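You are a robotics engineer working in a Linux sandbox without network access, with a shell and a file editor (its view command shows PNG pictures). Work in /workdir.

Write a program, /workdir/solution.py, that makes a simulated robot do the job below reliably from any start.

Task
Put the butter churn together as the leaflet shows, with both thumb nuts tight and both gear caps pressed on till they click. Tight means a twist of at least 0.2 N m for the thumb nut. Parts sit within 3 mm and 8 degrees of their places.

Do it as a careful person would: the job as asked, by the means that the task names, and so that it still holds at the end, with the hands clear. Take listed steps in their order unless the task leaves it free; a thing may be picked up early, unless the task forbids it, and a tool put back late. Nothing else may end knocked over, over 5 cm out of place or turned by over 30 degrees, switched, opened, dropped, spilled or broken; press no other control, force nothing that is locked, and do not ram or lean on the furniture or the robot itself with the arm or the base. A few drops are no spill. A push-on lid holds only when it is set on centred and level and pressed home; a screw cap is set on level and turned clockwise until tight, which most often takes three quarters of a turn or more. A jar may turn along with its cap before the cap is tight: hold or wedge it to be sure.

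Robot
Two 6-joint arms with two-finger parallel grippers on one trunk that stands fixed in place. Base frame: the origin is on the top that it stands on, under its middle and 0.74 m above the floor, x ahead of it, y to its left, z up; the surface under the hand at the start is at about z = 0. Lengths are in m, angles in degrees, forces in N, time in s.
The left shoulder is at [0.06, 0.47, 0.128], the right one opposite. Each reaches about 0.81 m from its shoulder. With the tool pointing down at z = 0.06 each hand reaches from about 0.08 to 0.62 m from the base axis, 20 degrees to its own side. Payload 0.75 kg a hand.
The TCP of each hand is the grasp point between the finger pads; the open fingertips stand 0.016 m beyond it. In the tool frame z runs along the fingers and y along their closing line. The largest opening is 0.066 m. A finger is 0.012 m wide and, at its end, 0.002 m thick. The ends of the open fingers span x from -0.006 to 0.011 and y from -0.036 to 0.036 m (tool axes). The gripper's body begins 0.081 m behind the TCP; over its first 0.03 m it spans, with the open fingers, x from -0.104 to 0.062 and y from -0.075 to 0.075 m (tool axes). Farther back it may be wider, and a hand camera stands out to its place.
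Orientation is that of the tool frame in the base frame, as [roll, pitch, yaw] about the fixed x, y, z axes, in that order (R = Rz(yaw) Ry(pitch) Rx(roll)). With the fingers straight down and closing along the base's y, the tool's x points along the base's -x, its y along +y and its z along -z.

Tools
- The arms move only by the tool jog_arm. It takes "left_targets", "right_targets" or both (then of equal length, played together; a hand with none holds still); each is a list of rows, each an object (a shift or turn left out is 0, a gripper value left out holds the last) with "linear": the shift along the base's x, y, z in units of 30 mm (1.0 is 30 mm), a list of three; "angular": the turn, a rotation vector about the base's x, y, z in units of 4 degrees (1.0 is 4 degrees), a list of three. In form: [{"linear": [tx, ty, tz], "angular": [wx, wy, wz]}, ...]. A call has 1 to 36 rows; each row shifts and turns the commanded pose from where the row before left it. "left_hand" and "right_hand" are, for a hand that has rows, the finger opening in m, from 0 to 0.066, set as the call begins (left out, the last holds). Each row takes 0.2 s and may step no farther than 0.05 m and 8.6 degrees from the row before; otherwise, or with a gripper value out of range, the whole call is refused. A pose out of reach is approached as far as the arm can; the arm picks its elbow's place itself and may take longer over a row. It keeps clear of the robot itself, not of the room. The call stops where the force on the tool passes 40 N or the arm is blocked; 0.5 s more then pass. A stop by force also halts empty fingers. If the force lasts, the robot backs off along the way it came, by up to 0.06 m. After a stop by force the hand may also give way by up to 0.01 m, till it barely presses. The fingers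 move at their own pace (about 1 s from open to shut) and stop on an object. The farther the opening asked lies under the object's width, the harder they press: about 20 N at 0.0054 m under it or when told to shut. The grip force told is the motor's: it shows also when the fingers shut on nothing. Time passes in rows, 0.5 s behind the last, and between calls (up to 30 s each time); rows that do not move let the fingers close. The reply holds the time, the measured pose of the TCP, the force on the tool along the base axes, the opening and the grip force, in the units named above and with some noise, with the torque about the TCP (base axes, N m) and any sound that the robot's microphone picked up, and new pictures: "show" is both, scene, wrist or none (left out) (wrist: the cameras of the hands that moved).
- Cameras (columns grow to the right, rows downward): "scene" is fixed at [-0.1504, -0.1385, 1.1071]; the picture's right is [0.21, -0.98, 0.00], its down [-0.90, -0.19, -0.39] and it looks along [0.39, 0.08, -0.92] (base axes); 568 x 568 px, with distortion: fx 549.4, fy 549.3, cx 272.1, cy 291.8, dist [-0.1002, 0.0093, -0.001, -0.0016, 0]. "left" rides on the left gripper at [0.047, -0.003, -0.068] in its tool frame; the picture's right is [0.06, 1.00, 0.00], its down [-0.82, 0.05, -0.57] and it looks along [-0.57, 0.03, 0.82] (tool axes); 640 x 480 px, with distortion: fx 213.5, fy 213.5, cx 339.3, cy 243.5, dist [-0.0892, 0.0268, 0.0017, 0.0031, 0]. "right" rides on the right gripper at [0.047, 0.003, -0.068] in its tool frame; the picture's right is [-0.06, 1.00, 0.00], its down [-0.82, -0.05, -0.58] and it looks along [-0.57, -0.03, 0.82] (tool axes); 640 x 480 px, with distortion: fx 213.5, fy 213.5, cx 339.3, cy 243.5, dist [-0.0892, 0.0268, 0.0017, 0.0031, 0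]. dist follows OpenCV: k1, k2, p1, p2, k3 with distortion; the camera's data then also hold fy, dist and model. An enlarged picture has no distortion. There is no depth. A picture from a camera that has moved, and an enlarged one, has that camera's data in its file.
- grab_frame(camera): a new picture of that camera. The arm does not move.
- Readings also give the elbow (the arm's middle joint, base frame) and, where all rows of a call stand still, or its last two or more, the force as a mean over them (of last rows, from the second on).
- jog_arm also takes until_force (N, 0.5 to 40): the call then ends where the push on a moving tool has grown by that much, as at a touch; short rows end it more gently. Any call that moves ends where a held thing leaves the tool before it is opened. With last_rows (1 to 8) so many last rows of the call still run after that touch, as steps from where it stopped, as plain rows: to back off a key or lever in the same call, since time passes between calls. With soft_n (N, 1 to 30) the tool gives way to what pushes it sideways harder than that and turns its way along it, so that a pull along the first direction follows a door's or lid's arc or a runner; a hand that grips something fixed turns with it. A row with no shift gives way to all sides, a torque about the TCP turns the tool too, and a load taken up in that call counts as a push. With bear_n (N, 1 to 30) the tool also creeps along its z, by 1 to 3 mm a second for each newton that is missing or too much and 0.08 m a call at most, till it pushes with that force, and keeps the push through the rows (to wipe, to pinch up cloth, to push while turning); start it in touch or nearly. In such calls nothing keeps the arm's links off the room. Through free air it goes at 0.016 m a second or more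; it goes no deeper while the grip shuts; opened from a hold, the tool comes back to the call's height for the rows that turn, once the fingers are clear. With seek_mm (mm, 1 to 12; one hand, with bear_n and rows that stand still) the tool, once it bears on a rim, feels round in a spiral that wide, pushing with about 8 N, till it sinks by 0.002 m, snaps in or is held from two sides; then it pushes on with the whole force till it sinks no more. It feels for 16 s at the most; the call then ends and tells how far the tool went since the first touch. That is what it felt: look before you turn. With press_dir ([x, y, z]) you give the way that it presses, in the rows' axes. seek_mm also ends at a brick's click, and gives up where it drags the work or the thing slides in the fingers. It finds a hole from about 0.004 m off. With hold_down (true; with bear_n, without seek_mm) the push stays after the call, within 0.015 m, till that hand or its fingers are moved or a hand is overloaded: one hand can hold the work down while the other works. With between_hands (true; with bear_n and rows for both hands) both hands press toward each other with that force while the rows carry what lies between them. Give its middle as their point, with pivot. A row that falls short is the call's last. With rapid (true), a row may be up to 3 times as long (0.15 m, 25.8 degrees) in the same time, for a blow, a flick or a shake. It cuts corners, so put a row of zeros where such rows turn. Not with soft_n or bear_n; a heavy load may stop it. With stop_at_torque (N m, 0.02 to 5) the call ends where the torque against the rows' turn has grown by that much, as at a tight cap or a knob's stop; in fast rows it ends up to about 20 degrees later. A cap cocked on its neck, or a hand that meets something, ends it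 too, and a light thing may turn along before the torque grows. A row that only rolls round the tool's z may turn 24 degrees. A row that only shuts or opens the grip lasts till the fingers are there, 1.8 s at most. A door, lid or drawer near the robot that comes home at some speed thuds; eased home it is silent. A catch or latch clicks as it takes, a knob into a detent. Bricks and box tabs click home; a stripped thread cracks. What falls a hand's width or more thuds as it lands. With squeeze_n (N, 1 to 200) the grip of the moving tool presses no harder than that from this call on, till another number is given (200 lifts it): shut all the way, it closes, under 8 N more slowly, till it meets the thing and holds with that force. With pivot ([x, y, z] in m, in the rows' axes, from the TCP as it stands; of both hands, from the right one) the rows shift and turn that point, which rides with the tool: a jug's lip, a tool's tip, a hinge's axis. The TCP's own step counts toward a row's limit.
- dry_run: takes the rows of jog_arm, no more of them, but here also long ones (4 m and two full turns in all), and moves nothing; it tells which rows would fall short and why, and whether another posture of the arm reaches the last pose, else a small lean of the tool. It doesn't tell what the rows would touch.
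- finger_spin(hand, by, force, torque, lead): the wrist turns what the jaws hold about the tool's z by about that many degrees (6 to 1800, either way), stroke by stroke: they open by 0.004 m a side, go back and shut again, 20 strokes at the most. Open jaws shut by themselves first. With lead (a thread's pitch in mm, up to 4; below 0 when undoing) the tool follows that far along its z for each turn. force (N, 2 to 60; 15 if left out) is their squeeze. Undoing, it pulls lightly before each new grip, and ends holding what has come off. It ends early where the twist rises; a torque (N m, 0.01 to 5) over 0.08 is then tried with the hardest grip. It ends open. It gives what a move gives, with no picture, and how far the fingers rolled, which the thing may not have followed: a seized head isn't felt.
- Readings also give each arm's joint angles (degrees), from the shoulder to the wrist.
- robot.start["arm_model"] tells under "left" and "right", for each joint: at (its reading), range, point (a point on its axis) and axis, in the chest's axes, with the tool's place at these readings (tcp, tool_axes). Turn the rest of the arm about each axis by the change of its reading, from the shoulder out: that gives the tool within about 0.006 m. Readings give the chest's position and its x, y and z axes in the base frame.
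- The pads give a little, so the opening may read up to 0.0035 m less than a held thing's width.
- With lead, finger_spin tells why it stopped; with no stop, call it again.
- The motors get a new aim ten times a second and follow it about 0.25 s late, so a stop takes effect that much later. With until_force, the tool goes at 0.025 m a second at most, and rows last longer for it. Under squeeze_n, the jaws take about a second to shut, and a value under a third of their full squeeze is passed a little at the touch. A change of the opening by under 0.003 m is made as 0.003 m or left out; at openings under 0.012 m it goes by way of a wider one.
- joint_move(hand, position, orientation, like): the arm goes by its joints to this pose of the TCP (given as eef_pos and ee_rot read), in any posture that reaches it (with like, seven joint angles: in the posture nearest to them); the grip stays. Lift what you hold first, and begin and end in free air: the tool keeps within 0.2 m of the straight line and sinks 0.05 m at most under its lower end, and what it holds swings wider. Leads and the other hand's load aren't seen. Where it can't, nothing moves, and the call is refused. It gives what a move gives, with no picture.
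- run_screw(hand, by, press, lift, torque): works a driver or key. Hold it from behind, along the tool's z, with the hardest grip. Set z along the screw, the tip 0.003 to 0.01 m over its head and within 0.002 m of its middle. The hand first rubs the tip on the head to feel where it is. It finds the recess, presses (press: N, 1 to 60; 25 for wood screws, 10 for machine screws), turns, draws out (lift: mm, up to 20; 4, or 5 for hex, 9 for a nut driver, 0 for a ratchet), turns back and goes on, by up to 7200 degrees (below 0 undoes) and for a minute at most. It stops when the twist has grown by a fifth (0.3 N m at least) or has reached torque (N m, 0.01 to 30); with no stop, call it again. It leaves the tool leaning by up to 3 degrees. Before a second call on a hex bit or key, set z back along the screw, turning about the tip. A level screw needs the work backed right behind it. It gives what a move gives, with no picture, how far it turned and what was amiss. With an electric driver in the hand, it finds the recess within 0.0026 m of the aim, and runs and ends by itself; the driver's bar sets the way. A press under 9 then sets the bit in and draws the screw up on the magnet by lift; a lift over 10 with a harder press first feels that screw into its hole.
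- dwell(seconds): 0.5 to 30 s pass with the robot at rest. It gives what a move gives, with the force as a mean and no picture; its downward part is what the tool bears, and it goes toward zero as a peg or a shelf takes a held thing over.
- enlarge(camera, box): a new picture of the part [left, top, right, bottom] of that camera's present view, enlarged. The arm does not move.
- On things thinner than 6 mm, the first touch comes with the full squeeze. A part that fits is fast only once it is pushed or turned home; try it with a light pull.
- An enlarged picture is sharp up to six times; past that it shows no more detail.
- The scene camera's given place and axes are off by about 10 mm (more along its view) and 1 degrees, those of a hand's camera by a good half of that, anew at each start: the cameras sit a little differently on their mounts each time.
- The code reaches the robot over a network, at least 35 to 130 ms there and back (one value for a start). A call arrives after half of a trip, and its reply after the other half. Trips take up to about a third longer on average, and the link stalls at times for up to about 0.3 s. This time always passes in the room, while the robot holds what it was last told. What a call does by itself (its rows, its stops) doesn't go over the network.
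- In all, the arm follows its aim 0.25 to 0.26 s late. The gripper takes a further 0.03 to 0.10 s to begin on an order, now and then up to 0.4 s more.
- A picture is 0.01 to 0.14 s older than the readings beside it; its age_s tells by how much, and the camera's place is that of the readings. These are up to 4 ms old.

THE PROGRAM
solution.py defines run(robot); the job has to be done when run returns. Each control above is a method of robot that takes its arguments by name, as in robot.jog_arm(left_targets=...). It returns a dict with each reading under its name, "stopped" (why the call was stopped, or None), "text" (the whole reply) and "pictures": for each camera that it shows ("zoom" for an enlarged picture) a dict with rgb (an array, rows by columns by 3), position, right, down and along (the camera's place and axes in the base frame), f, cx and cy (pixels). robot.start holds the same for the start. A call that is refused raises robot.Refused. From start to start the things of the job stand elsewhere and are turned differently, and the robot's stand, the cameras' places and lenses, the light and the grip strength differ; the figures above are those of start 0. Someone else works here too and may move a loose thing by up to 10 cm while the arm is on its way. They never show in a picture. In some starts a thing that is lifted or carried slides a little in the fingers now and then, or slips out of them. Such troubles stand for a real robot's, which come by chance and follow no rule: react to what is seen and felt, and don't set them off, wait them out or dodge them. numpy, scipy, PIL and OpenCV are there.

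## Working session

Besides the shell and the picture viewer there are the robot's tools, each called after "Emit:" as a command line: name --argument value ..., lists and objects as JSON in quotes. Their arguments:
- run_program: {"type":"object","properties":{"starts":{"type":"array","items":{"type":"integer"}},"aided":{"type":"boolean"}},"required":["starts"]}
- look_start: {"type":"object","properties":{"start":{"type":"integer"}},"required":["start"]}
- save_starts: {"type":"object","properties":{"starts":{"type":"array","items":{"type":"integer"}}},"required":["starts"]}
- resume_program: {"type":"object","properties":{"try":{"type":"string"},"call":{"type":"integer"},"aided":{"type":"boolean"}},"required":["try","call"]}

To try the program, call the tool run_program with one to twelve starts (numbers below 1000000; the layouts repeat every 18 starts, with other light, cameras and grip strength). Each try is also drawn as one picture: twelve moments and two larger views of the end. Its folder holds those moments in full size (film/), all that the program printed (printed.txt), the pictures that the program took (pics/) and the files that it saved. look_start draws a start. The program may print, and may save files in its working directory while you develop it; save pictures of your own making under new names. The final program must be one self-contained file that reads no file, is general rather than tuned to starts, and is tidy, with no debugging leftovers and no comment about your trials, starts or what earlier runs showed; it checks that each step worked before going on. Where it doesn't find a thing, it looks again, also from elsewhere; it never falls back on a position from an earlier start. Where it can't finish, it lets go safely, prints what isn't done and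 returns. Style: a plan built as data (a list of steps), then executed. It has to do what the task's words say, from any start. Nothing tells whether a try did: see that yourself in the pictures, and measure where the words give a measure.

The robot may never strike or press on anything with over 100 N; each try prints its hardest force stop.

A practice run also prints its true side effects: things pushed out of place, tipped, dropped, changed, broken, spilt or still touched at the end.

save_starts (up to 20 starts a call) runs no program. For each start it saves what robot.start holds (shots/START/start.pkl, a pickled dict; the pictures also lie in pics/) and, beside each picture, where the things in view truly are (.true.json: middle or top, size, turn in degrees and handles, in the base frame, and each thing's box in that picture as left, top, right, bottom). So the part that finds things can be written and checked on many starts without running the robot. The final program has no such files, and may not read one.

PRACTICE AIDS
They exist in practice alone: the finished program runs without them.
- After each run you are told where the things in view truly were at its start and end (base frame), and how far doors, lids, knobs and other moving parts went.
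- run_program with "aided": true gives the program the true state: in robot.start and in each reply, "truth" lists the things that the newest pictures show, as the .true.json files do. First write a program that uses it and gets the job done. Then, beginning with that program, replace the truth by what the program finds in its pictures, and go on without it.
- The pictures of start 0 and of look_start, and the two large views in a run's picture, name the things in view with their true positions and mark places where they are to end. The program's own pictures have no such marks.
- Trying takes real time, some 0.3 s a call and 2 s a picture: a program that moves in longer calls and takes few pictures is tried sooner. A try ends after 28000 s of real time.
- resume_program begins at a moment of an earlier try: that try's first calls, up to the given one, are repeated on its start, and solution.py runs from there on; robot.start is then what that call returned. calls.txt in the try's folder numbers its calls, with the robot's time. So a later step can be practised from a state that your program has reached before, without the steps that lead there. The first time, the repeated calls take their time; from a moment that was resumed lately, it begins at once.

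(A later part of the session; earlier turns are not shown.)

Emit:
run_program --starts '[0,1,2,4,12,14]' --aided true

```text
start 0: the program ran to its end; ended at 1368 s after 1277 calls; force stops 0; side effects: none; picture: runs/020_start0/film.png
truly, at the start (base frame, m): churn stand middle [0.27, 0.002, 0.072], turned -81.0 degrees; dasher shaft middle [0.363, 0.37, 0.081], turned -90.0 degrees; churn paddle middle [0.228, 0.348, 0.023], turned -90.0 degrees; churn paddle middle [0.243, 0.194, 0.023], turned -140.0 degrees; paddle spacer middle [0.148, 0.175, 0.007], turned 23.0 degrees; churn lid middle [0.373, -0.265, 0.031], turned -90.0 degrees; shaft bushing middle [0.149, 0.253, 0.008], turned -172.0 degrees; small gear middle [0.287, -0.478, 0.006], turned -156.0 degrees; crank wheel middle [0.126, -0.208, 0.029], turned 130.0 degrees; gear cap middle [0.405, 0.142, 0.007], turned -63.0 degrees; thumb nut middle [0.107, -0.344, 0.007], turned 23.0 degrees; gear cap middle [0.395, 0.432, 0.007], turned 152.0 degrees; thumb nut middle [0.232, -0.181, 0.019], turned -153.0 degrees; dasher board middle [0.288, 0.285, 0.018], turned -90.0 degrees; churn leaflet middle [0.558, 0.012, 0.133], turned -90.0 degrees; lid board middle [0.308, -0.265, 0.006], turned -90.0 degrees
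truly, at the end (base frame, m): churn stand middle [0.253, -0.008, 0.072], turned -95.0 degrees; dasher shaft middle [0.254, -0.008, 0.091], turned 175.0 degrees; churn paddle middle [0.254, -0.008, 0.097], turned 173.0 degrees; churn paddle middle [0.254, -0.008, 0.061], turned 86.0 degrees; paddle spacer middle [0.254, -0.009, 0.079], turned -43.0 degrees; churn lid middle [0.254, -0.007, 0.137], turned -95.0 degrees; shaft bushing middle [0.149, 0.253, 0.008], turned -172.0 degrees; small gear middle [0.287, -0.478, 0.006], turned -156.0 degrees; crank wheel middle [0.126, -0.209, 0.029], turned 130.0 degrees; gear cap middle [0.405, 0.142, 0.007], turned -63.0 degrees; thumb nut middle [0.246, -0.085, 0.133], turned 164.0 degrees; gear cap middle [0.395, 0.432, 0.007], turned 152.0 degrees; thumb nut middle [0.26, 0.07, 0.133], turned -170.0 degrees; blue t-shirt middle [0.288, -0.616, 0.028], its own corners (two of the hem, then the upper outer ends) [[0.225, -0.598, 0.002], [0.254, -0.685, 0.002], [0.284, -0.712, 0.001], [0.244, -0.534, 0.001]], the middle of its top edge [0.388, -0.637, 0.002], 20% lying open; napkin middle [0.333, 0.66, 0.022], its own corners [[0.331, 0.554, 0.001], [0.273, 0.622, 0.001], [0.399, 0.739, 0.001], [0.357, 0.665, 0.043]], 23% lying open; sachet middle [0.088, -0.62, 0.011], turned -90.0 degrees
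311s setback (slide the other paddle onto the shaft): the paddle is not in the fingers
967s setback (set the other thumb nut onto the right post): the fingers met something beside the thumb nut
solution.py:1295: RuntimeWarning: overflow encountered in matmul
  thing.place = correction @ thing.place
solution.py:1999: RuntimeWarning: invalid value encountered in matmul
  move_churn(scene, shift(*(found.place - nut.place)[:2, 3]) @ scene.fitted(STAND)[0].place)
solution.py:65: RuntimeWarning: invalid value encountered in matmul
  return pose(-frame[:3, :3].T @ frame[:3, 3], frame[:3, :3].T)
1352s setback (tighten the right thumb nut): the thumb nut is not to be seen between the fingers
solution.py:852: RuntimeWarning: invalid value encountered in cast
  box = np.r_[middle - half, middle + half].round().astype(int).tolist()
1361s setback (tighten the right thumb nut): -9223372036854775808 is not a number from 0 to 640
1364s setback (tighten the right thumb nut): -9223372036854775808 is not a number from 0 to 640
1368s not done: tighten the right thumb nut
end 1368.3 s 1277 calls

start 1: the program ran to its end; ended at 122 s after 87 calls; force stops 1, the hardest at 42 N; side effects: churn shaft is still touched; dasher board is still touched; picture: runs/020_start1/film.png
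truly, at the start (base frame, m): churn stand middle [0.325, -0.051, 0.072], turned -86.0 degrees; dasher shaft middle [0.413, 0.32, 0.081], turned -90.0 degrees; churn paddle middle [0.278, 0.298, 0.023], turned -90.0 degrees; churn paddle middle [0.205, 0.177, 0.02], turned 67.0 degrees; paddle spacer middle [0.328, 0.094, 0.012], turned 2.0 degrees; churn lid middle [0.419, -0.336, 0.031], turned -89.0 degrees; shaft bushing middle [0.387, 0.246, 0.02], turned 159.0 degrees; small gear middle [0.451, -0.054, 0.006], turned 40.0 degrees; crank wheel middle [0.219, -0.491, 0.031], turned -148.0 degrees; gear cap middle [0.477, 0.396, 0.007], turned 162.0 degrees; thumb nut middle [0.34, -0.215, 0.019], turned 81.0 degrees; gear cap middle [0.452, 0.269, 0.019], turned 93.0 degrees; thumb nut middle [0.36, -0.484, 0.007], turned 39.0 degrees; dasher board middle [0.338, 0.235, 0.018], turned -90.0 degrees; churn leaflet middle [0.621, -0.059, 0.133], turned -92.0 degrees; lid board middle [0.355, -0.338, 0.006], turned -89.0 degrees
truly, at the end (base frame, m): churn stand middle [0.46, 0.267, 0.081], turned -56.0 degrees; dasher shaft middle [0.431, 0.308, 0.095], turned -163.0 degrees; churn paddle middle [0.249, 0.468, 0.023], turned -56.0 degrees; churn paddle middle [0.204, 0.236, 0.011], turned 137.0 degrees; paddle spacer middle [0.17, 0.074, 0.011], turned 101.0 degrees; churn lid middle [0.419, -0.336, 0.031], turned -89.0 degrees; shaft bushing middle [0.368, 0.482, 0.02], turned -169.0 degrees; small gear middle [0.529, 0.037, 0.006], turned -111.0 degrees; crank wheel middle [0.219, -0.491, 0.031], turned -148.0 degrees; gear cap middle [0.506, 0.426, 0.007], turned 121.0 degrees; thumb nut middle [0.34, -0.215, 0.019], turned 81.0 degrees; thumb nut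 middle [0.36, -0.484, 0.007], turned 39.0 degrees; dasher board middle [0.334, 0.452, 0.018], turned -56.0 degrees; blue t-shirt middle [0.338, -0.666, 0.028], its own corners (two of the hem, then the upper outer ends) [[0.275, -0.648, 0.002], [0.304, -0.735, 0.002], [0.334, -0.762, 0.001], [0.294, -0.584, 0.001]], the middle of its top edge [0.438, -0.687, 0.002], 20% lying open; sachet middle [0.138, -0.67, 0.011], turned -90.0 degrees; lid board middle [0.355, -0.338, 0.006], turned -89.0 degrees
96s setback (stand the shaft in the jar's bearing): the left arm did not get where it was going
101s setback (stand the shaft in the jar's bearing): the left arm did not get where it was going
103s setback (stand the shaft in the jar's bearing): row 1 steps farther than a row can; nothing moved
122s not done: stand the shaft in the jar's bearing
end 121.8 s 87 calls

start 2: the program ran to its end; ended at 244 s after 164 calls; force stops 0; side effects: none; picture: runs/020_start2/film.png
truly, at the start (base frame, m): churn stand middle [0.325, -0.052, 0.072], turned -80.0 degrees; dasher shaft middle [0.388, 0.329, 0.081], turned -86.0 degrees; churn paddle middle [0.255, 0.298, 0.023], turned -86.0 degrees; churn paddle middle [0.223, 0.167, 0.023], turned 169.0 degrees; paddle spacer middle [0.34, 0.283, 0.019], turned -43.0 degrees; churn lid middle [0.423, -0.315, 0.031], turned -90.0 degrees; shaft bushing middle [0.369, 0.193, 0.02], turned 130.0 degrees; small gear middle [0.234, -0.5, 0.006], turned -171.0 degrees; crank wheel middle [0.242, -0.251, 0.035], turned -112.0 degrees; gear cap middle [0.429, 0.148, 0.019], turned 97.0 degrees; thumb nut middle [0.166, -0.151, 0.007], turned 124.0 degrees; gear cap middle [0.472, 0.355, 0.008], turned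 -92.0 degrees; thumb nut middle [0.207, -0.435, 0.01], turned -135.0 degrees; dasher board middle [0.319, 0.24, 0.018], turned -86.0 degrees; lid board middle [0.358, -0.315, 0.006], turned -90.0 degrees; churn leaflet middle [0.626, -0.017, 0.133], turned -91.0 degrees
truly, at the end (base frame, m): churn stand middle [0.325, -0.052, 0.072], turned -80.0 degrees; dasher shaft middle [0.341, 0.491, 0.007], turned -59.0 degrees; churn paddle middle [0.253, 0.299, 0.023], turned -86.0 degrees; churn paddle middle [0.223, 0.167, 0.023], turned 170.0 degrees; paddle spacer middle [0.339, 0.284, 0.019], turned -42.0 degrees; churn lid middle [0.423, -0.315, 0.031], turned -90.0 degrees; shaft bushing middle [0.368, 0.194, 0.02], turned 130.0 degrees; small gear middle [0.234, -0.5, 0.006], turned -171.0 degrees; crank wheel middle [0.242, -0.251, 0.035], turned -112.0 degrees; gear cap middle [0.428, 0.15, 0.019], turned 97.0 degrees; thumb nut middle [0.166, -0.151, 0.007], turned 124.0 degrees; gear cap middle [0.472, 0.355, 0.008], turned -92.0 degrees; thumb nut middle [0.207, -0.435, 0.01], turned -135.0 degrees; blue t-shirt middle [0.338, -0.666, 0.028], its own corners (two of the hem, then the upper outer ends) [[0.275, -0.648, 0.002], [0.304, -0.735, 0.002], [0.334, -0.762, 0.001], [0.294, -0.584, 0.001]], the middle of its top edge [0.438, -0.687, 0.002], 20% lying open; napkin middle [0.382, 0.611, 0.021], its own corners [[0.369, 0.521, 0.001], [0.323, 0.572, 0.001], [0.449, 0.689, 0.001], [0.407, 0.616, 0.043]], 23% lying open; sachet middle [0.138, -0.67, 0.011], turned -90.0 degrees
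93s setback (stand the shaft in the jar's bearing): the stand is not to be seen
209s setback (stand the shaft in the jar's bearing): the left arm did not get where it was going
238s setback (stand the shaft in the jar's bearing): the shaft is not where it was seen
244s not done: stand the shaft in the jar's bearing
end 244.5 s 164 calls

start 4: the program ran to its end; ended at 1201 s after 1018 calls; force stops 0; side effects: none; picture: runs/020_start4/film.png
truly, at the start (base frame, m): churn stand middle [0.318, -0.14, 0.072], turned -90.0 degrees; dasher shaft middle [0.401, 0.234, 0.081], turned -85.0 degrees; churn paddle middle [0.269, 0.199, 0.023], turned -85.0 degrees; churn paddle middle [0.17, 0.056, 0.011], turned 62.0 degrees; paddle spacer middle [0.2, -0.037, 0.007], turned 8.0 degrees; churn lid middle [0.423, -0.415, 0.031], turned -90.0 degrees; shaft bushing middle [0.348, 0.245, 0.02], turned 37.0 degrees; small gear middle [0.385, -0.574, 0.006], turned 126.0 degrees; crank wheel middle [0.275, -0.306, 0.035], turned -96.0 degrees; gear cap middle [0.403, 0.187, 0.019], turned -126.0 degrees; thumb nut middle [0.209, -0.487, 0.012], turned 111.0 degrees; gear cap middle [0.448, -0.059, 0.007], turned -178.0 degrees; thumb nut middle [0.318, -0.407, 0.019], turned -49.0 degrees; dasher board middle [0.335, 0.142, 0.018], turned -85.0 degrees; churn leaflet middle [0.626, -0.165, 0.133], turned -90.0 degrees; lid board middle [0.358, -0.415, 0.006], turned -90.0 degrees
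truly, at the end (base frame, m): churn stand middle [0.258, -0.135, 0.072], turned -69.0 degrees; dasher shaft middle [0.258, -0.135, 0.091], turned -68.0 degrees; churn paddle middle [0.258, -0.135, 0.097], turned -158.0 degrees; churn paddle middle [0.258, -0.134, 0.061], turned 112.0 degrees; paddle spacer middle [0.257, -0.135, 0.079], turned -71.0 degrees; churn lid middle [0.258, -0.134, 0.137], turned -69.0 degrees; shaft bushing middle [0.348, 0.245, 0.02], turned 37.0 degrees; small gear middle [0.385, -0.574, 0.006], turned 126.0 degrees; crank wheel middle [0.275, -0.306, 0.035], turned -96.0 degrees; gear cap middle [0.403, 0.187, 0.019], turned -126.0 degrees; thumb nut middle [0.23, -0.062, 0.133], turned -52.0 degrees; gear cap middle [0.448, -0.059, 0.007], turned -178.0 degrees; thumb nut middle [0.32, -0.407, 0.019], turned -65.0 degrees; napkin middle [0.383, 0.51, 0.022], its own corners [[0.382, 0.404, 0.001], [0.323, 0.472, 0.001], [0.449, 0.589, 0.001], [0.407, 0.515, 0.043]], 23% lying open; lid board middle [0.358, -0.415, 0.006], turned -90.0 degrees; blue t-shirt middle [0.338, -0.766, 0.028], its own corners (two of the hem, then the upper outer ends) [[0.275, -0.748, 0.002], [0.304, -0.835, 0.002], [0.334, -0.862, 0.001], [0.294, -0.684, 0.001]], the middle of its top edge [0.438, -0.787, 0.002], 20% lying open
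167s setback (slide a paddle onto the shaft): the paddle is not where it was seen
569s setback (set the lid onto the posts): the lid is not on its seat
709s setback (set a thumb nut onto the left post): row 1 steps farther than a row can; nothing moved
1035s setback (tighten the left thumb nut): the right arm was stopped: stopped in row 3 (right hand): the held thing left the tool; the commanded pose is now the measured one
1046s setback (tighten the left thumb nut): the stand is not where it was
1191s setback (tighten the left thumb nut): the thumb nut is not to be seen between the fingers
1201s not done: tighten the left thumb nut
end 1201.2 s 1018 calls

start 12: the program ran to its end; ended at 616 s after 502 calls; force stops 0; side effects: none; picture: runs/020_start12/film.png
truly, at the start (base frame, m): churn stand middle [0.268, 0.01, 0.072], turned -90.0 degrees; dasher shaft middle [0.347, 0.372, 0.081], turned -84.0 degrees; churn paddle middle [0.215, 0.338, 0.023], turned -84.0 degrees; churn paddle middle [0.308, 0.204, 0.023], turned -148.0 degrees; paddle spacer middle [0.113, 0.211, 0.007], turned -170.0 degrees; churn lid middle [0.354, -0.211, 0.031], turned 92.0 degrees; shaft bushing middle [0.16, 0.095, 0.008], turned -112.0 degrees; small gear middle [0.327, -0.472, 0.006], turned 38.0 degrees; crank wheel middle [0.11, -0.162, 0.023], turned 125.0 degrees; gear cap middle [0.378, 0.303, 0.019], turned 143.0 degrees; thumb nut middle [0.228, -0.384, 0.019], turned 91.0 degrees; gear cap middle [0.376, 0.055, 0.007], turned -112.0 degrees; thumb nut middle [0.255, -0.315, 0.019], turned 108.0 degrees; dasher board middle [0.281, 0.281, 0.018], turned -84.0 degrees; lid board middle [0.298, -0.256, 0.006], turned -87.0 degrees; churn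 leaflet middle [0.568, 0.002, 0.133], turned -91.0 degrees
truly, at the end (base frame, m): churn stand middle [0.268, 0.01, 0.072], turned -90.0 degrees; dasher shaft middle [0.268, 0.011, 0.091], turned -88.0 degrees; churn paddle middle [0.268, 0.011, 0.097], turned -89.0 degrees; churn paddle middle [0.268, 0.011, 0.061], turned 178.0 degrees; paddle spacer middle [0.268, 0.011, 0.079], turned -165.0 degrees; churn lid middle [0.366, -0.213, 0.031], turned 93.0 degrees; shaft bushing middle [0.16, 0.095, 0.008], turned -112.0 degrees; small gear middle [0.327, -0.472, 0.006], turned 38.0 degrees; crank wheel middle [0.11, -0.162, 0.023], turned 125.0 degrees; gear cap middle [0.378, 0.303, 0.019], turned 143.0 degrees; thumb nut middle [0.228, -0.384, 0.019], turned 91.0 degrees; gear cap middle [0.376, 0.055, 0.007], turned -112.0 degrees; thumb nut middle [0.255, -0.315, 0.019], turned 108.0 degrees; blue t-shirt middle [0.288, -0.616, 0.028], its own corners (two of the hem, then the upper outer ends) [[0.225, -0.598, 0.002], [0.254, -0.685, 0.002], [0.284, -0.712, 0.001], [0.244, -0.534, 0.001]], the middle of its top edge [0.388, -0.637, 0.002], 20% lying open; napkin middle [0.333, 0.66, 0.022], its own corners [[0.332, 0.554, 0.001], [0.273, 0.622, 0.001], [0.4, 0.739, 0.001], [0.357, 0.665, 0.043]], 23% lying open; sachet middle [0.088, -0.62, 0.011], turned -90.0 degrees
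96s setback (stand the shaft in the jar's bearing): the stand is not to be seen
457s setback (set the lid onto the posts): a part slipped out of the right hand
542s setback (set the lid onto the posts): the right arm did not get where it was going
594s setback (set the lid onto the posts): the right arm did not get where it was going
616s not done: set the lid onto the posts
end 616.0 s 502 calls

start 14: the program ran to its end; ended at 139 s after 87 calls; force stops 2, the hardest at 54 N; side effects: none; picture: runs/020_start14/film.png
truly, at the start (base frame, m): churn stand middle [0.318, -0.24, 0.072], turned -90.0 degrees; dasher shaft middle [0.394, 0.112, 0.081], turned -88.0 degrees; churn paddle middle [0.26, 0.086, 0.023], turned -88.0 degrees; churn paddle middle [0.21, -0.048, 0.023], turned 97.0 degrees; paddle spacer middle [0.211, -0.183, 0.007], turned -24.0 degrees; churn lid middle [0.423, -0.515, 0.031], turned -90.0 degrees; shaft bushing middle [0.368, -0.021, 0.02], turned 169.0 degrees; small gear middle [0.426, -0.376, 0.014], turned -51.0 degrees; crank wheel middle [0.156, -0.624, 0.023], turned 61.0 degrees; gear cap middle [0.49, 0.038, 0.007], turned 97.0 degrees; thumb nut middle [0.257, -0.545, 0.019], turned 160.0 degrees; gear cap middle [0.43, -0.139, 0.007], turned 170.0 degrees; thumb nut middle [0.192, -0.349, 0.007], turned -104.0 degrees; napkin middle [0.383, 0.41, 0.022], its own corners [[0.382, 0.304, 0.001], [0.323, 0.372, 0.001], [0.45, 0.489, 0.001], [0.407, 0.415, 0.043]], 23% lying open; lid board middle [0.358, -0.515, 0.006], turned -90.0 degrees; churn leaflet middle [0.603, -0.24, 0.133], turned -90.0 degrees
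truly, at the end (base frame, m): churn stand middle [0.318, -0.24, 0.072], turned -90.0 degrees; dasher shaft middle [0.394, 0.112, 0.081], turned -87.0 degrees; churn paddle middle [0.26, 0.086, 0.023], turned -88.0 degrees; churn paddle middle [0.21, -0.048, 0.023], turned 97.0 degrees; paddle spacer middle [0.211, -0.183, 0.007], turned -24.0 degrees; churn lid middle [0.423, -0.515, 0.031], turned -90.0 degrees; shaft bushing middle [0.368, -0.021, 0.02], turned 169.0 degrees; small gear middle [0.426, -0.376, 0.014], turned -51.0 degrees; crank wheel middle [0.156, -0.624, 0.023], turned 61.0 degrees; gear cap middle [0.49, 0.038, 0.007], turned 97.0 degrees; thumb nut middle [0.257, -0.545, 0.019], turned 160.0 degrees; gear cap middle [0.43, -0.139, 0.007], turned 170.0 degrees; thumb nut middle [0.192, -0.349, 0.007], turned -104.0 degrees; lid board middle [0.358, -0.515, 0.006], turned -90.0 degrees; napkin middle [0.383, 0.41, 0.022], its own corners [[0.382, 0.304, 0.001], [0.323, 0.372, 0.001], [0.45, 0.489, 0.001], [0.407, 0.415, 0.043]], 23% lying open; blue t-shirt middle [0.338, -0.866, 0.028], its own corners (two of the hem, then the upper outer ends) [[0.275, -0.848, 0.002], [0.304, -0.935, 0.002], [0.334, -0.962, 0.001], [0.294, -0.784, 0.001]], the middle of its top edge [0.438, -0.887, 0.002], 20% lying open
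6s setback (stand the shaft in the jar's bearing): the left arm was stopped: stopped in row 4 (left hand): the force on the tool passed its limit at 54 N (the readings are from after the stop); the commanded pose is now the measured one
9s setback (stand the shaft in the jar's bearing): the left arm was stopped: stopped in row 5 (left hand): the force on the tool passed its limit at 46 N (the readings are from after the stop); the commanded pose is now the measured one
106s setback (stand the shaft in the jar's bearing): the stand is not to be seen
139s not done: stand the shaft in the jar's bearing
end 138.8 s 87 calls
```

```bash
cd /workdir; for s in 14 1 2; do echo == $s; grep -v 'not done' runs/020_start$s/log.txt | cut -c1-260 | head -50; done
```

```text
== 14
[3 5s]   fingers left 0.95
[4 6s]   >> jog_arm stopped in row 4 (left hand): the force on the tool passed its limit at 54 N (the readings are from after the stop); the commanded pose is now the measured one stops so far: 1, the hardest at 54 N | stopped in row 4 (left hand): the force o
[4 6s] ## setback (stand the shaft in the jar's bearing): the left arm was stopped: stopped in row 4 (left hand): the force on the tool passed its limit at 54 N (the readings are from after the stop); the commanded pose is now the measured one
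[5 8s]   >> jog_arm None stops so far: 1, the hardest at 54 N
[6 9s]   >> jog_arm stopped in row 5 (left hand): the force on the tool passed its limit at 46 N (the readings are from after the stop); the commanded pose is now the measured one stops so far: 2, the hardest at 54 N | stopped in row 5 (left hand): the force o
[6 9s] ## setback (stand the shaft in the jar's bearing): the left arm was stopped: stopped in row 5 (left hand): the force on the tool passed its limit at 46 N (the readings are from after the stop); the commanded pose is now the measured one
[7 10s]   >> jog_arm None stops so far: 2, the hardest at 54 N
[8 12s]   >> jog_arm None stops so far: 2, the hardest at 54 N
[10 13s]   >> jog_arm None stops so far: 2, the hardest at 54 N
[12 16s]   >> jog_arm None stops so far: 2, the hardest at 54 N
[14 18s]   >> jog_arm None stops so far: 2, the hardest at 54 N
[16 21s]   >> jog_arm None stops so far: 2, the hardest at 54 N
[18 23s]   >> jog_arm None stops so far: 2, the hardest at 54 N
[20 25s]   >> jog_arm None stops so far: 2, the hardest at 54 N
[22 25s]   fingers right 0.97
[23 29s]   >> jog_arm None stops so far: 2, the hardest at 54 N
[24 31s]   >> jog_arm None stops so far: 2, the hardest at 54 N
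[26 33s]   >> jog_arm None stops so far: 2, the hardest at 54 N
[28 35s]   >> jog_arm None stops so far: 2, the hardest at 54 N
[30 38s]   >> jog_arm None stops so far: 2, the hardest at 54 N
[32 40s]   >> jog_arm None stops so far: 2, the hardest at 54 N
[34 42s]   >> jog_arm None stops so far: 2, the hardest at 54 N
[36 44s]   >> jog_arm None stops so far: 2, the hardest at 54 N
[37 44s]   calib 0.86 [array([-1.1,  0.1, -0.5,  3.1, -0.3,  0.4]), array([-0.3, -0.2,  0.1,  0.9, -1.1,  1.7])] 2s
[37 44s]   fit find_stand stand s=0.47 n=2036 d= [-143.  -128.    -0.2    0.1    0.   -24.1] at [ 321.2 -239.9   -0.2] yaw -90 tilt 0.1
[37 44s]   things stand [ 321. -240.   72.] | lid [ 425. -515.   33.] | wheel [ 159. -624.   23.] | r cap [ 433. -139.    7.] | r cap [493.  38.   9.] | pacer [ 214. -183.    6.] | shing [371. -20.  21.] | b nut [ 195. -349.    7.] |  gear [ 430. -375.   12.] 
[37 44s] STEP 0 stand the shaft in the jar's bearing
[37 44s]   WAY shaft [397. 113.  81.] right cost 19.4 jaws 24 pick az 65 slant 40 slack 16 | end az -30 slant 40 slack 46 at [ 321. -240.   26.] 1.2s
[38 75s]   >> jog_arm None stops so far: 2, the hardest at 54 N
[39 78s]   >> jog_arm None stops so far: 2, the hardest at 54 N
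[41 81s]   >> jog_arm None stops so far: 2, the hardest at 54 N
[42 81s]   loose shaft s=0.67 n=545 d= [-0.1 -0.2 -0.1  0.5  0.4 -2.4] mid [397.1 112.3  81.4] yaw 2 tilt 0  TRUE [394. 112.  81.] foot 16 yaw -88 tilt 0 [haft:0.67 haft:0.67 haft:0.67] 0.9s
[42 81s]   WAY shaft [397. 112.  81.] right cost 19.3 jaws 24 pick az 62 slant 40 slack 16 | end az -30 slant 40 slack 46 at [ 321. -240.   26.] 1.2s
[43 87s]   >> jog_arm None stops so far: 2, the hardest at 54 N
[44 88s]   >> jog_arm None stops so far: 2, the hardest at 54 N
[45 88s]   >> jog_arm None stops so far: 2, the hardest at 54 N
[46 89s]   >> jog_arm None stops so far: 2, the hardest at 54 N
[46 89s]   approach 36.0 in 3: off [ 0.2 -0.1 33.5] F [0.8 3.2 0.4] rot [-0.3  0.1 -0.2] open 23.8
[47 90s]   >> jog_arm None stops so far: 2, the hardest at 54 N
[48 91s]   >> jog_arm None stops so far: 2, the hardest at 54 N
[49 92s]   >> jog_arm None stops so far: 2, the hardest at 54 N
[50 92s]   >> jog_arm None stops so far: 2, the hardest at 54 N
[51 93s]   >> jog_arm None stops so far: 2, the hardest at 54 N
[52 94s]   >> jog_arm None stops so far: 2, the hardest at 54 N
[53 95s]   >> jog_arm None stops so far: 2, the hardest at 54 N
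[54 96s]   >> jog_arm None stops so far: 2, the hardest at 54 N
[54 96s]   sink -0.2 True in 8: off [-0.7  0.3 -0.8] F [-0.9  1.4  1.3] rot [ 0.6 -0.2  0.1] open 23.8 behind 6.0
[55 97s]   >> jog_arm None stops so far: 2, the hardest at 54 N
[56 98s]   >> jog_arm None stops so far: 2, the hardest at 54 N
[57 98s]   load shaft s=0.61 n=245 d= [ 0.3  0.4  0.2 -0.5 -0.2 -2.2] mid [396.3 112.8  81.1] yaw 0 tilt 0 open 6.8 grip 32.9 TRUE [393. 113.  81.] foot 16 yaw -88 tilt 0 [haft:0.61] 0.1s
== 1
[3 9s]   fingers left 0.96
[18 23s]   fingers right 0.96
[33 40s]   calib 0.84 [array([-1. , -0.3,  0.2,  1.8, -1.2, -1.3]), array([ 0.4,  0.1, -0.3, -2.2,  1.3, -0.2])] 2s
[33 40s]   fit find_stand stand s=0.49 n=1966 d= [-1.1  0.3 -0.7  0.1  0.2 -2.1] at [324.4 -53.3  -0.7] yaw -86 tilt 0.2
[33 40s]   things stand [324. -54.  72.] | lid [ 416. -340.   33.] | wheel [ 216. -493.   31.] | r cap [455. 268.  19.] | r cap [480. 395.   8.] | pacer [328.  94.   9.] | shing [389. 245.  20.] | b nut [ 357. -487.    7.] |  gear [450. -57.   7.] | b nut [ 33
[33 40s] STEP 0 stand the shaft in the jar's bearing
[33 40s]   WAY shaft [415. 320.  81.] left cost 9.3 jaws 24 pick az -59 slant 20 slack 44 | end az -56 slant 20 slack 18 at [324. -53.  25.] 0.6s
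[39 70s]   loose shaft s=0.67 n=469 d= [  0.6  -0.5   0.4  -0.2  -0.  175.8] mid [415.4 319.2  81.2] yaw 177 tilt 0  TRUE [413. 320.  81.] foot 16 yaw -90 tilt 0 [haft:0.66 haft:0.66 haft:0.67] 0.9s
[39 70s]   WAY shaft [415. 319.  81.] left cost 9.2 jaws 24 pick az 12 slant 20 slack 44 | end az -71 slant 20 slack 18 at [324. -53.  25.] 0.6s
[46 80s]   approach 36.0 in 6: off [ 0.5 -0.3 36.5] F [ 0.8 -0.7  1.8] rot [-0.2 -0.1  0.1] open 23.6
[52 85s]   sink -0.2 True in 6: off [-0.2 -0.3 -0.5] F [0.9 0.  1.8] rot [-0.   0.3  0. ] open 23.6 behind 0.0
[55 87s]   load shaft s=0.63 n=236 d= [-0.2  0.3  1.3  0.4 -0.3  2.5] mid [415.  319.4  81.4] yaw -0 tilt 0 open 6.8 grip 30.7 TRUE [413. 320.  81.] foot 16 yaw -90 tilt 0 [haft:0.63] 0.1s
[58 94s]   fit find_stand stand s=0.43 n=171 d= [ 24.7 -31.7   0.6  -0.    0.   -9. ] at [ 338.5 -207.     0.5] yaw -83 tilt 0.2
[59 96s] ## setback (stand the shaft in the jar's bearing): the left arm did not get where it was going
[61 101s] ## setback (stand the shaft in the jar's bearing): the left arm did not get where it was going
[64 103s]   load shaft s=0.32 n=218 d= [ 13.5  -7.5   5.3   3.5 -16.2  -2.1] mid [410.8 297.2 142.9] yaw -6 tilt 19 open 11.8 grip 29.8 TRUE [431. 296. 145.] foot 82 yaw -166 tilt 33 [haft:0.27 haft:0.32] 0.3s
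[65 103s] ## setback (stand the shaft in the jar's bearing): row 1 steps farther than a row can; nothing moved
[68 106s]   load shaft s=0.35 n=158 d= [ 48.4  16.    2.2  10.7 -30.1   0.9] mid [434.  316.4 122.9] yaw -2 tilt 33 open 11.0 grip 29.7 TRUE [438. 315. 124.] foot 59 yaw -164 tilt 21 [haft:0.24 haft:0.35] 0.3s
[72 110s]   load shaft s=0.38 n=231 d= [ -0.5   2.1  -0.1   3.1  -1.3 -17.1] mid [413.2 324.3 127.7] yaw -21 tilt 4 open 7.3 grip 29.8 TRUE [442. 327. 120.] foot 55 yaw -171 tilt 21 [haft:0.38 haft:0.32] 0.3s
[76 113s]   load shaft s=0.42 n=110 d= [12.1 21.  10.6  1.4 -2.5 -1.3] mid [425.9 331.7 141.2] yaw -5 tilt 2 open 7.3 grip 30.2 TRUE [443. 324. 121.] foot 58 yaw -159 tilt 26 [haft:0.33 haft:0.42] 0.3s
[87 122s]   >> jog_arm stopped in row 1 (left hand): the force on the tool passed its limit at 42 N (the readings are from after the stop); the commanded pose is now the measured one stops so far: 1, the hardest at 42 N | stopped in row 1 (left hand): the forc
== 2
[3 8s]   fingers left 0.93
[18 22s]   fingers right 0.96
[33 39s]   calib 0.86 [array([ 0.8,  0.1, -0.1, -0. ,  2.3,  5.3]), array([ 1. ,  0.2, -0.2, -1. , -1.5, -0.3])] 3s
[33 39s]   fit find_stand stand s=0.49 n=1978 d= [-19.4  61.2  -0.4   0.1  -0.  -25.5] at [326.4 -49.6  -0.4] yaw -79 tilt 0.1
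[33 39s]   things stand [326. -50.  72.] | lid [ 427. -311.   33.] | wheel [ 246. -249.   35.] | r cap [427. 152.  19.] | r cap [469. 360.   9.] | pacer [338. 286.  19.] | shing [367. 196.  21.] | b nut [ 209. -434.   11.] |  gear [ 241. -498.    7.] | b nut [
[33 39s] STEP 0 stand the shaft in the jar's bearing
[33 39s]   WAY shaft [384. 334.  80.] left cost 9.2 jaws 24 pick az 18 slant 20 slack 41 | end az -64 slant 20 slack 18 at [326. -50.  26.] 0.6s
[39 69s]   loose shaft s=0.63 n=533 d= [  -0.3   -0.4    1.     0.2    0.3 -178.8] mid [384.1 333.2  80.8] yaw -176 tilt 0  TRUE [388. 329.  81.] foot 16 yaw -86 tilt 0 [haft:0.63 haft:0.63 haft:0.63] 0.9s
[39 69s]   WAY shaft [384. 333.  81.] left cost 9.2 jaws 24 pick az -71 slant 20 slack 44 | end az -64 slant 20 slack 18 at [326. -50.  26.] 0.6s
[44 78s]   approach 36.0 in 4: off [-0.7  0.4 36.6] F [ 3.  -0.6  1.1] rot [-0.   0.2  0.1] open 24.4
[52 84s]   sink -0.2 True in 8: off [-1.   0.7 -1.4] F [ 0.8 -0.4  1.1] rot [-0.2 -0.8 -0.1] open 24.4 behind 2.5
[55 86s]   load shaft s=0.66 n=236 d= [ 0.2 -0.3 -0.2  0.7 -0.8  0.5] mid [383.5 332.2  80.4] yaw 4 tilt 1 open 6.7 grip 30.9 TRUE [388. 329.  81.] foot 16 yaw -86 tilt 1 [haft:0.66] 0.1s
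[58 93s]   fit find_stand stand s=0.14 n=104 d= [ 3.8 12.3 -0.1 -0.  -0.   8.6] at [ 420.5 -174.1   -0.1] yaw -53 tilt 0.1
[58 93s] ## setback (stand the shaft in the jar's bearing): the stand is not to be seen
[61 99s]   load shaft s=0.71 n=238 d= [ 0.9 -0.4  0.3 -0.8 -0.7  0.2] mid [380.8 335.2 126.7] yaw 5 tilt 2 open 6.7 grip 30.8 TRUE [385. 332. 127.] foot 62 yaw -85 tilt 2 [haft:0.71] 0.1s
[66 103s]   approach 24.0 in 5: off [ 0.2 -0.1 25.5] F [ 0.4 -0.3  0.3] rot [ 0.2 -0.  -0.1] open 6.7
[70 106s]   sink 6.0 True in 4: off [-0.9 -1.3  5.3] F [ 0.3 -0.8  1.7] rot [-0.   0.  -0.3] open 6.7 behind 0.2
[74 109s]   sink -8.0 False in 4: off [ 1.3 -2.9 -0. ] F [-1.1  1.4 11.7] rot [-0.8 -0.7 -0. ] open 6.7 behind 5.7
[107 147s]   calib 0.87 [array([ 0.8,  0.1, -0.1, -0. ,  2.3,  5.2]), array([ 1.2,  0.1, -0.1, -1. , -1.6, -0.1])] 2s
[107 147s]   fit find_stand stand s=0.49 n=1987 d= [-1.2 -0.7 -0.   0.   0.1 -0.1] at [325.4 -48.6  -0. ] yaw -80 tilt 0.2
[107 147s]   things stand [325. -49.  72.] | lid [ 427. -310.   32.] | wheel [ 245. -249.   36.] | r cap [427. 152.  19.] | r cap [468. 360.  11.] | pacer [337. 286.  20.] | shing [366. 196.  21.] | b nut [ 169. -151.    6.] |  gear [ 241. -498.    6.] | b nut
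[107 147s] STEP 0 stand the shaft in the jar's bearing
[107 147s]   WAY shaft [383. 333.  81.] left cost 9.2 jaws 24 pick az 20 slant 20 slack 42 | end az -65 slant 20 slack 19 at [325. -49.  26.] 0.6s
[113 177s]   loose shaft s=0.64 n=529 d= [ 0.8  0.5 -0.1  0.3  0.   0.8] mid [383.8 333.2  80.6] yaw 6 tilt 0  TRUE [388. 329.  81.] foot 16 yaw -85 tilt 0 [haft:0.64 haft:0.64 haft:0.64] 0.8s
[113 177s]   WAY shaft [384. 333.  81.] left cost 9.2 jaws 24 pick az 21 slant 20 slack 43 | end az -65 slant 20 slack 19 at [325. -49.  26.] 0.5s
[127 191s]   approach 36.0 in 13: off [ 0.6  0.4 35.6] F [0.9 0.  1.2] rot [ 0.  -0.3  0.2] open 24.4
[134 196s]   sink -0.2 True in 7: off [ 0.  -0.7 -0.9] F [0.6 0.5 1.4] rot [-0.1  0.1  0.1] open 24.4 behind 0.8
[137 198s]   load shaft s=0.58 n=242 d= [-0.9 -0.6  0.5  0.1 -0.2  0.8] mid [383.7 333.4  80.9] yaw 6 tilt 0 open 6.7 grip 31.1 TRUE [388. 329.  81.] foot 16 yaw -85 tilt 0 [haft:0.58] 0.1s
[140 205s]   fit find_stand stand s=0.26 n=183 d= [-2.2 -3.9  0.3 -0.   0.   7. ] at [ 365.8 -176.3    0.3] yaw -67 tilt 0.2
[141 209s] ## setback (stand the shaft in the jar's bearing): the left arm did not get where it was going
[142 212s]   >> jog_arm None left hand out of reach, approached as far as the arm can: row 13 (row 13: the arm is stretched; short by 0.006 m and 0.0 degrees)
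[144 216s]   load shaft s=0.71 n=243 d= [-2.5  1.3 -0.3  0.7  1.3  0.7] mid [382.2 334.8 141.2] yaw 6 tilt 2 open 6.7 grip 31.1 TRUE [387. 331. 141.] foot 76 yaw -85 tilt 2 [haft:0.71] 0.1s
[152 222s]   approach 24.0 in 8: off [-0.1  0.8 24.7] F [ 0.6  0.2 -1.5] rot [0.5 0.6 0.1] open 6.7
[155 225s]   sink 6.0 False in 3: off [ 4.7 -1.4 19.8] F [ 0.8 -0.6  8.5] rot [-0.5 -1.4 -0.1] open 6.7 behind 10.5
[155 225s]   sink -8.0 False in 0: off [ 4.7 -1.4 19.8] F [ 0.8 -0.6  8.5] rot [-0.5 -1.4 -0.1] open 6.7 behind 10.5
[158 228s] STEP 0 stand the shaft in the jar's bearing
[158 228s]   WAY shaft [386. 333. 101.] left cost 28.8 jaws 24 pick az -84 slant 50 slack 45 | end az -67 slant 50 slack 13 at [ 366. -176.   26.] 1.5s
[163 238s]   loose shaft s=0.25 n=287 d= [  2.5  54.5  75.1  96.4 -18.5  16.2] mid [389.4 323.5 102.1] yaw 28 tilt 98  TRUE [341. 491.   7.] foot -9 yaw -59 tilt 94 [haft:0.11 haft:0.13 haft:0.13 haft:0.23 haft:0.25] 2.2s
[163 238s] ## setback (stand the shaft in the jar's bearing): the shaft is not where it was seen
```

View /workdir/runs/020_start1/film.png

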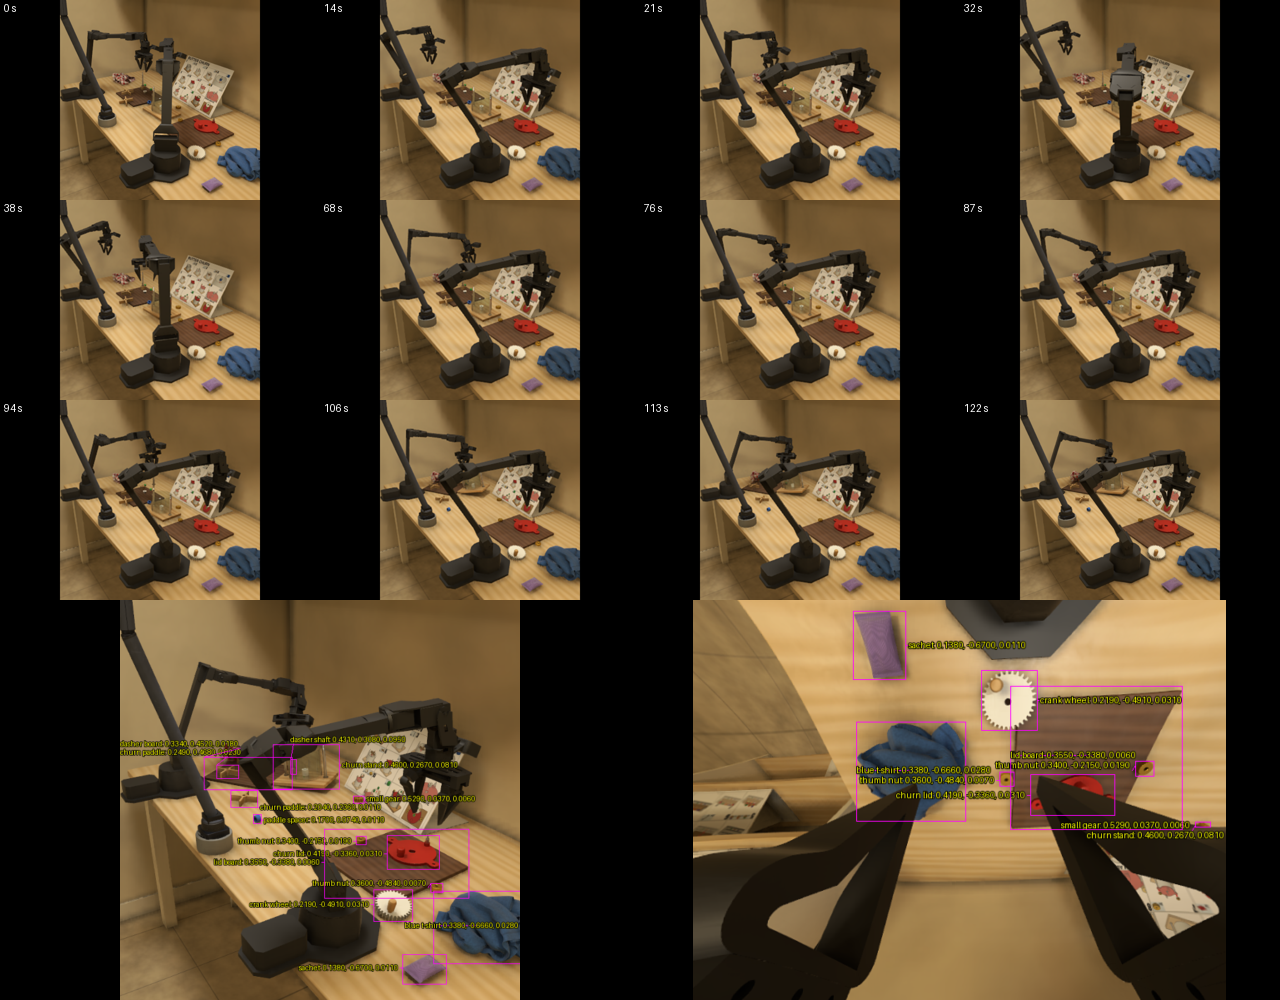

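```bash
cd /workdir && python3 tools/mont.py /tmp/m.png 3 0.7 runs/020_start1/dbg/*_58_find* runs/020_start2/dbg/*_58_find*.jpg runs/020_start2/dbg/*_140_find*.jpg $(for s in 0 4 12 14; do ls runs/020_start$s/dbg/*find_stand*.jpg | sed -n 4p; done) 2>&1 | tail -3; ls runs/020_start1/dbg/*_58_find*; cat tools/mont.py
```

```text
    raise UnidentifiedImageError(msg)
PIL.UnidentifiedImageError: cannot identify image file 'runs/020_start1/dbg/007_58_find_stand-stand.pkl'
runs/020_start1/dbg/007_58_find_stand-stand.jpg
runs/020_start1/dbg/007_58_find_stand-stand.pkl
import sys
from PIL import Image
out=sys.argv[1]; cols=int(sys.argv[2]); sc=float(sys.argv[3]); fs=sys.argv[4:]
ims=[Image.open(f).convert('RGB') for f in fs]
ims=[i.resize((int(i.width*sc),int(i.height*sc)),Image.LANCZOS) for i in ims]
w=max(i.width for i in ims); h=max(i.height for i in ims)
W=Image.new('RGB',(w*cols,h*((len(ims)+cols-1)//cols)))
for j,i in enumerate(ims): W.paste(i,(w*(j%cols),h*(j//cols)))
W.save(out)
```

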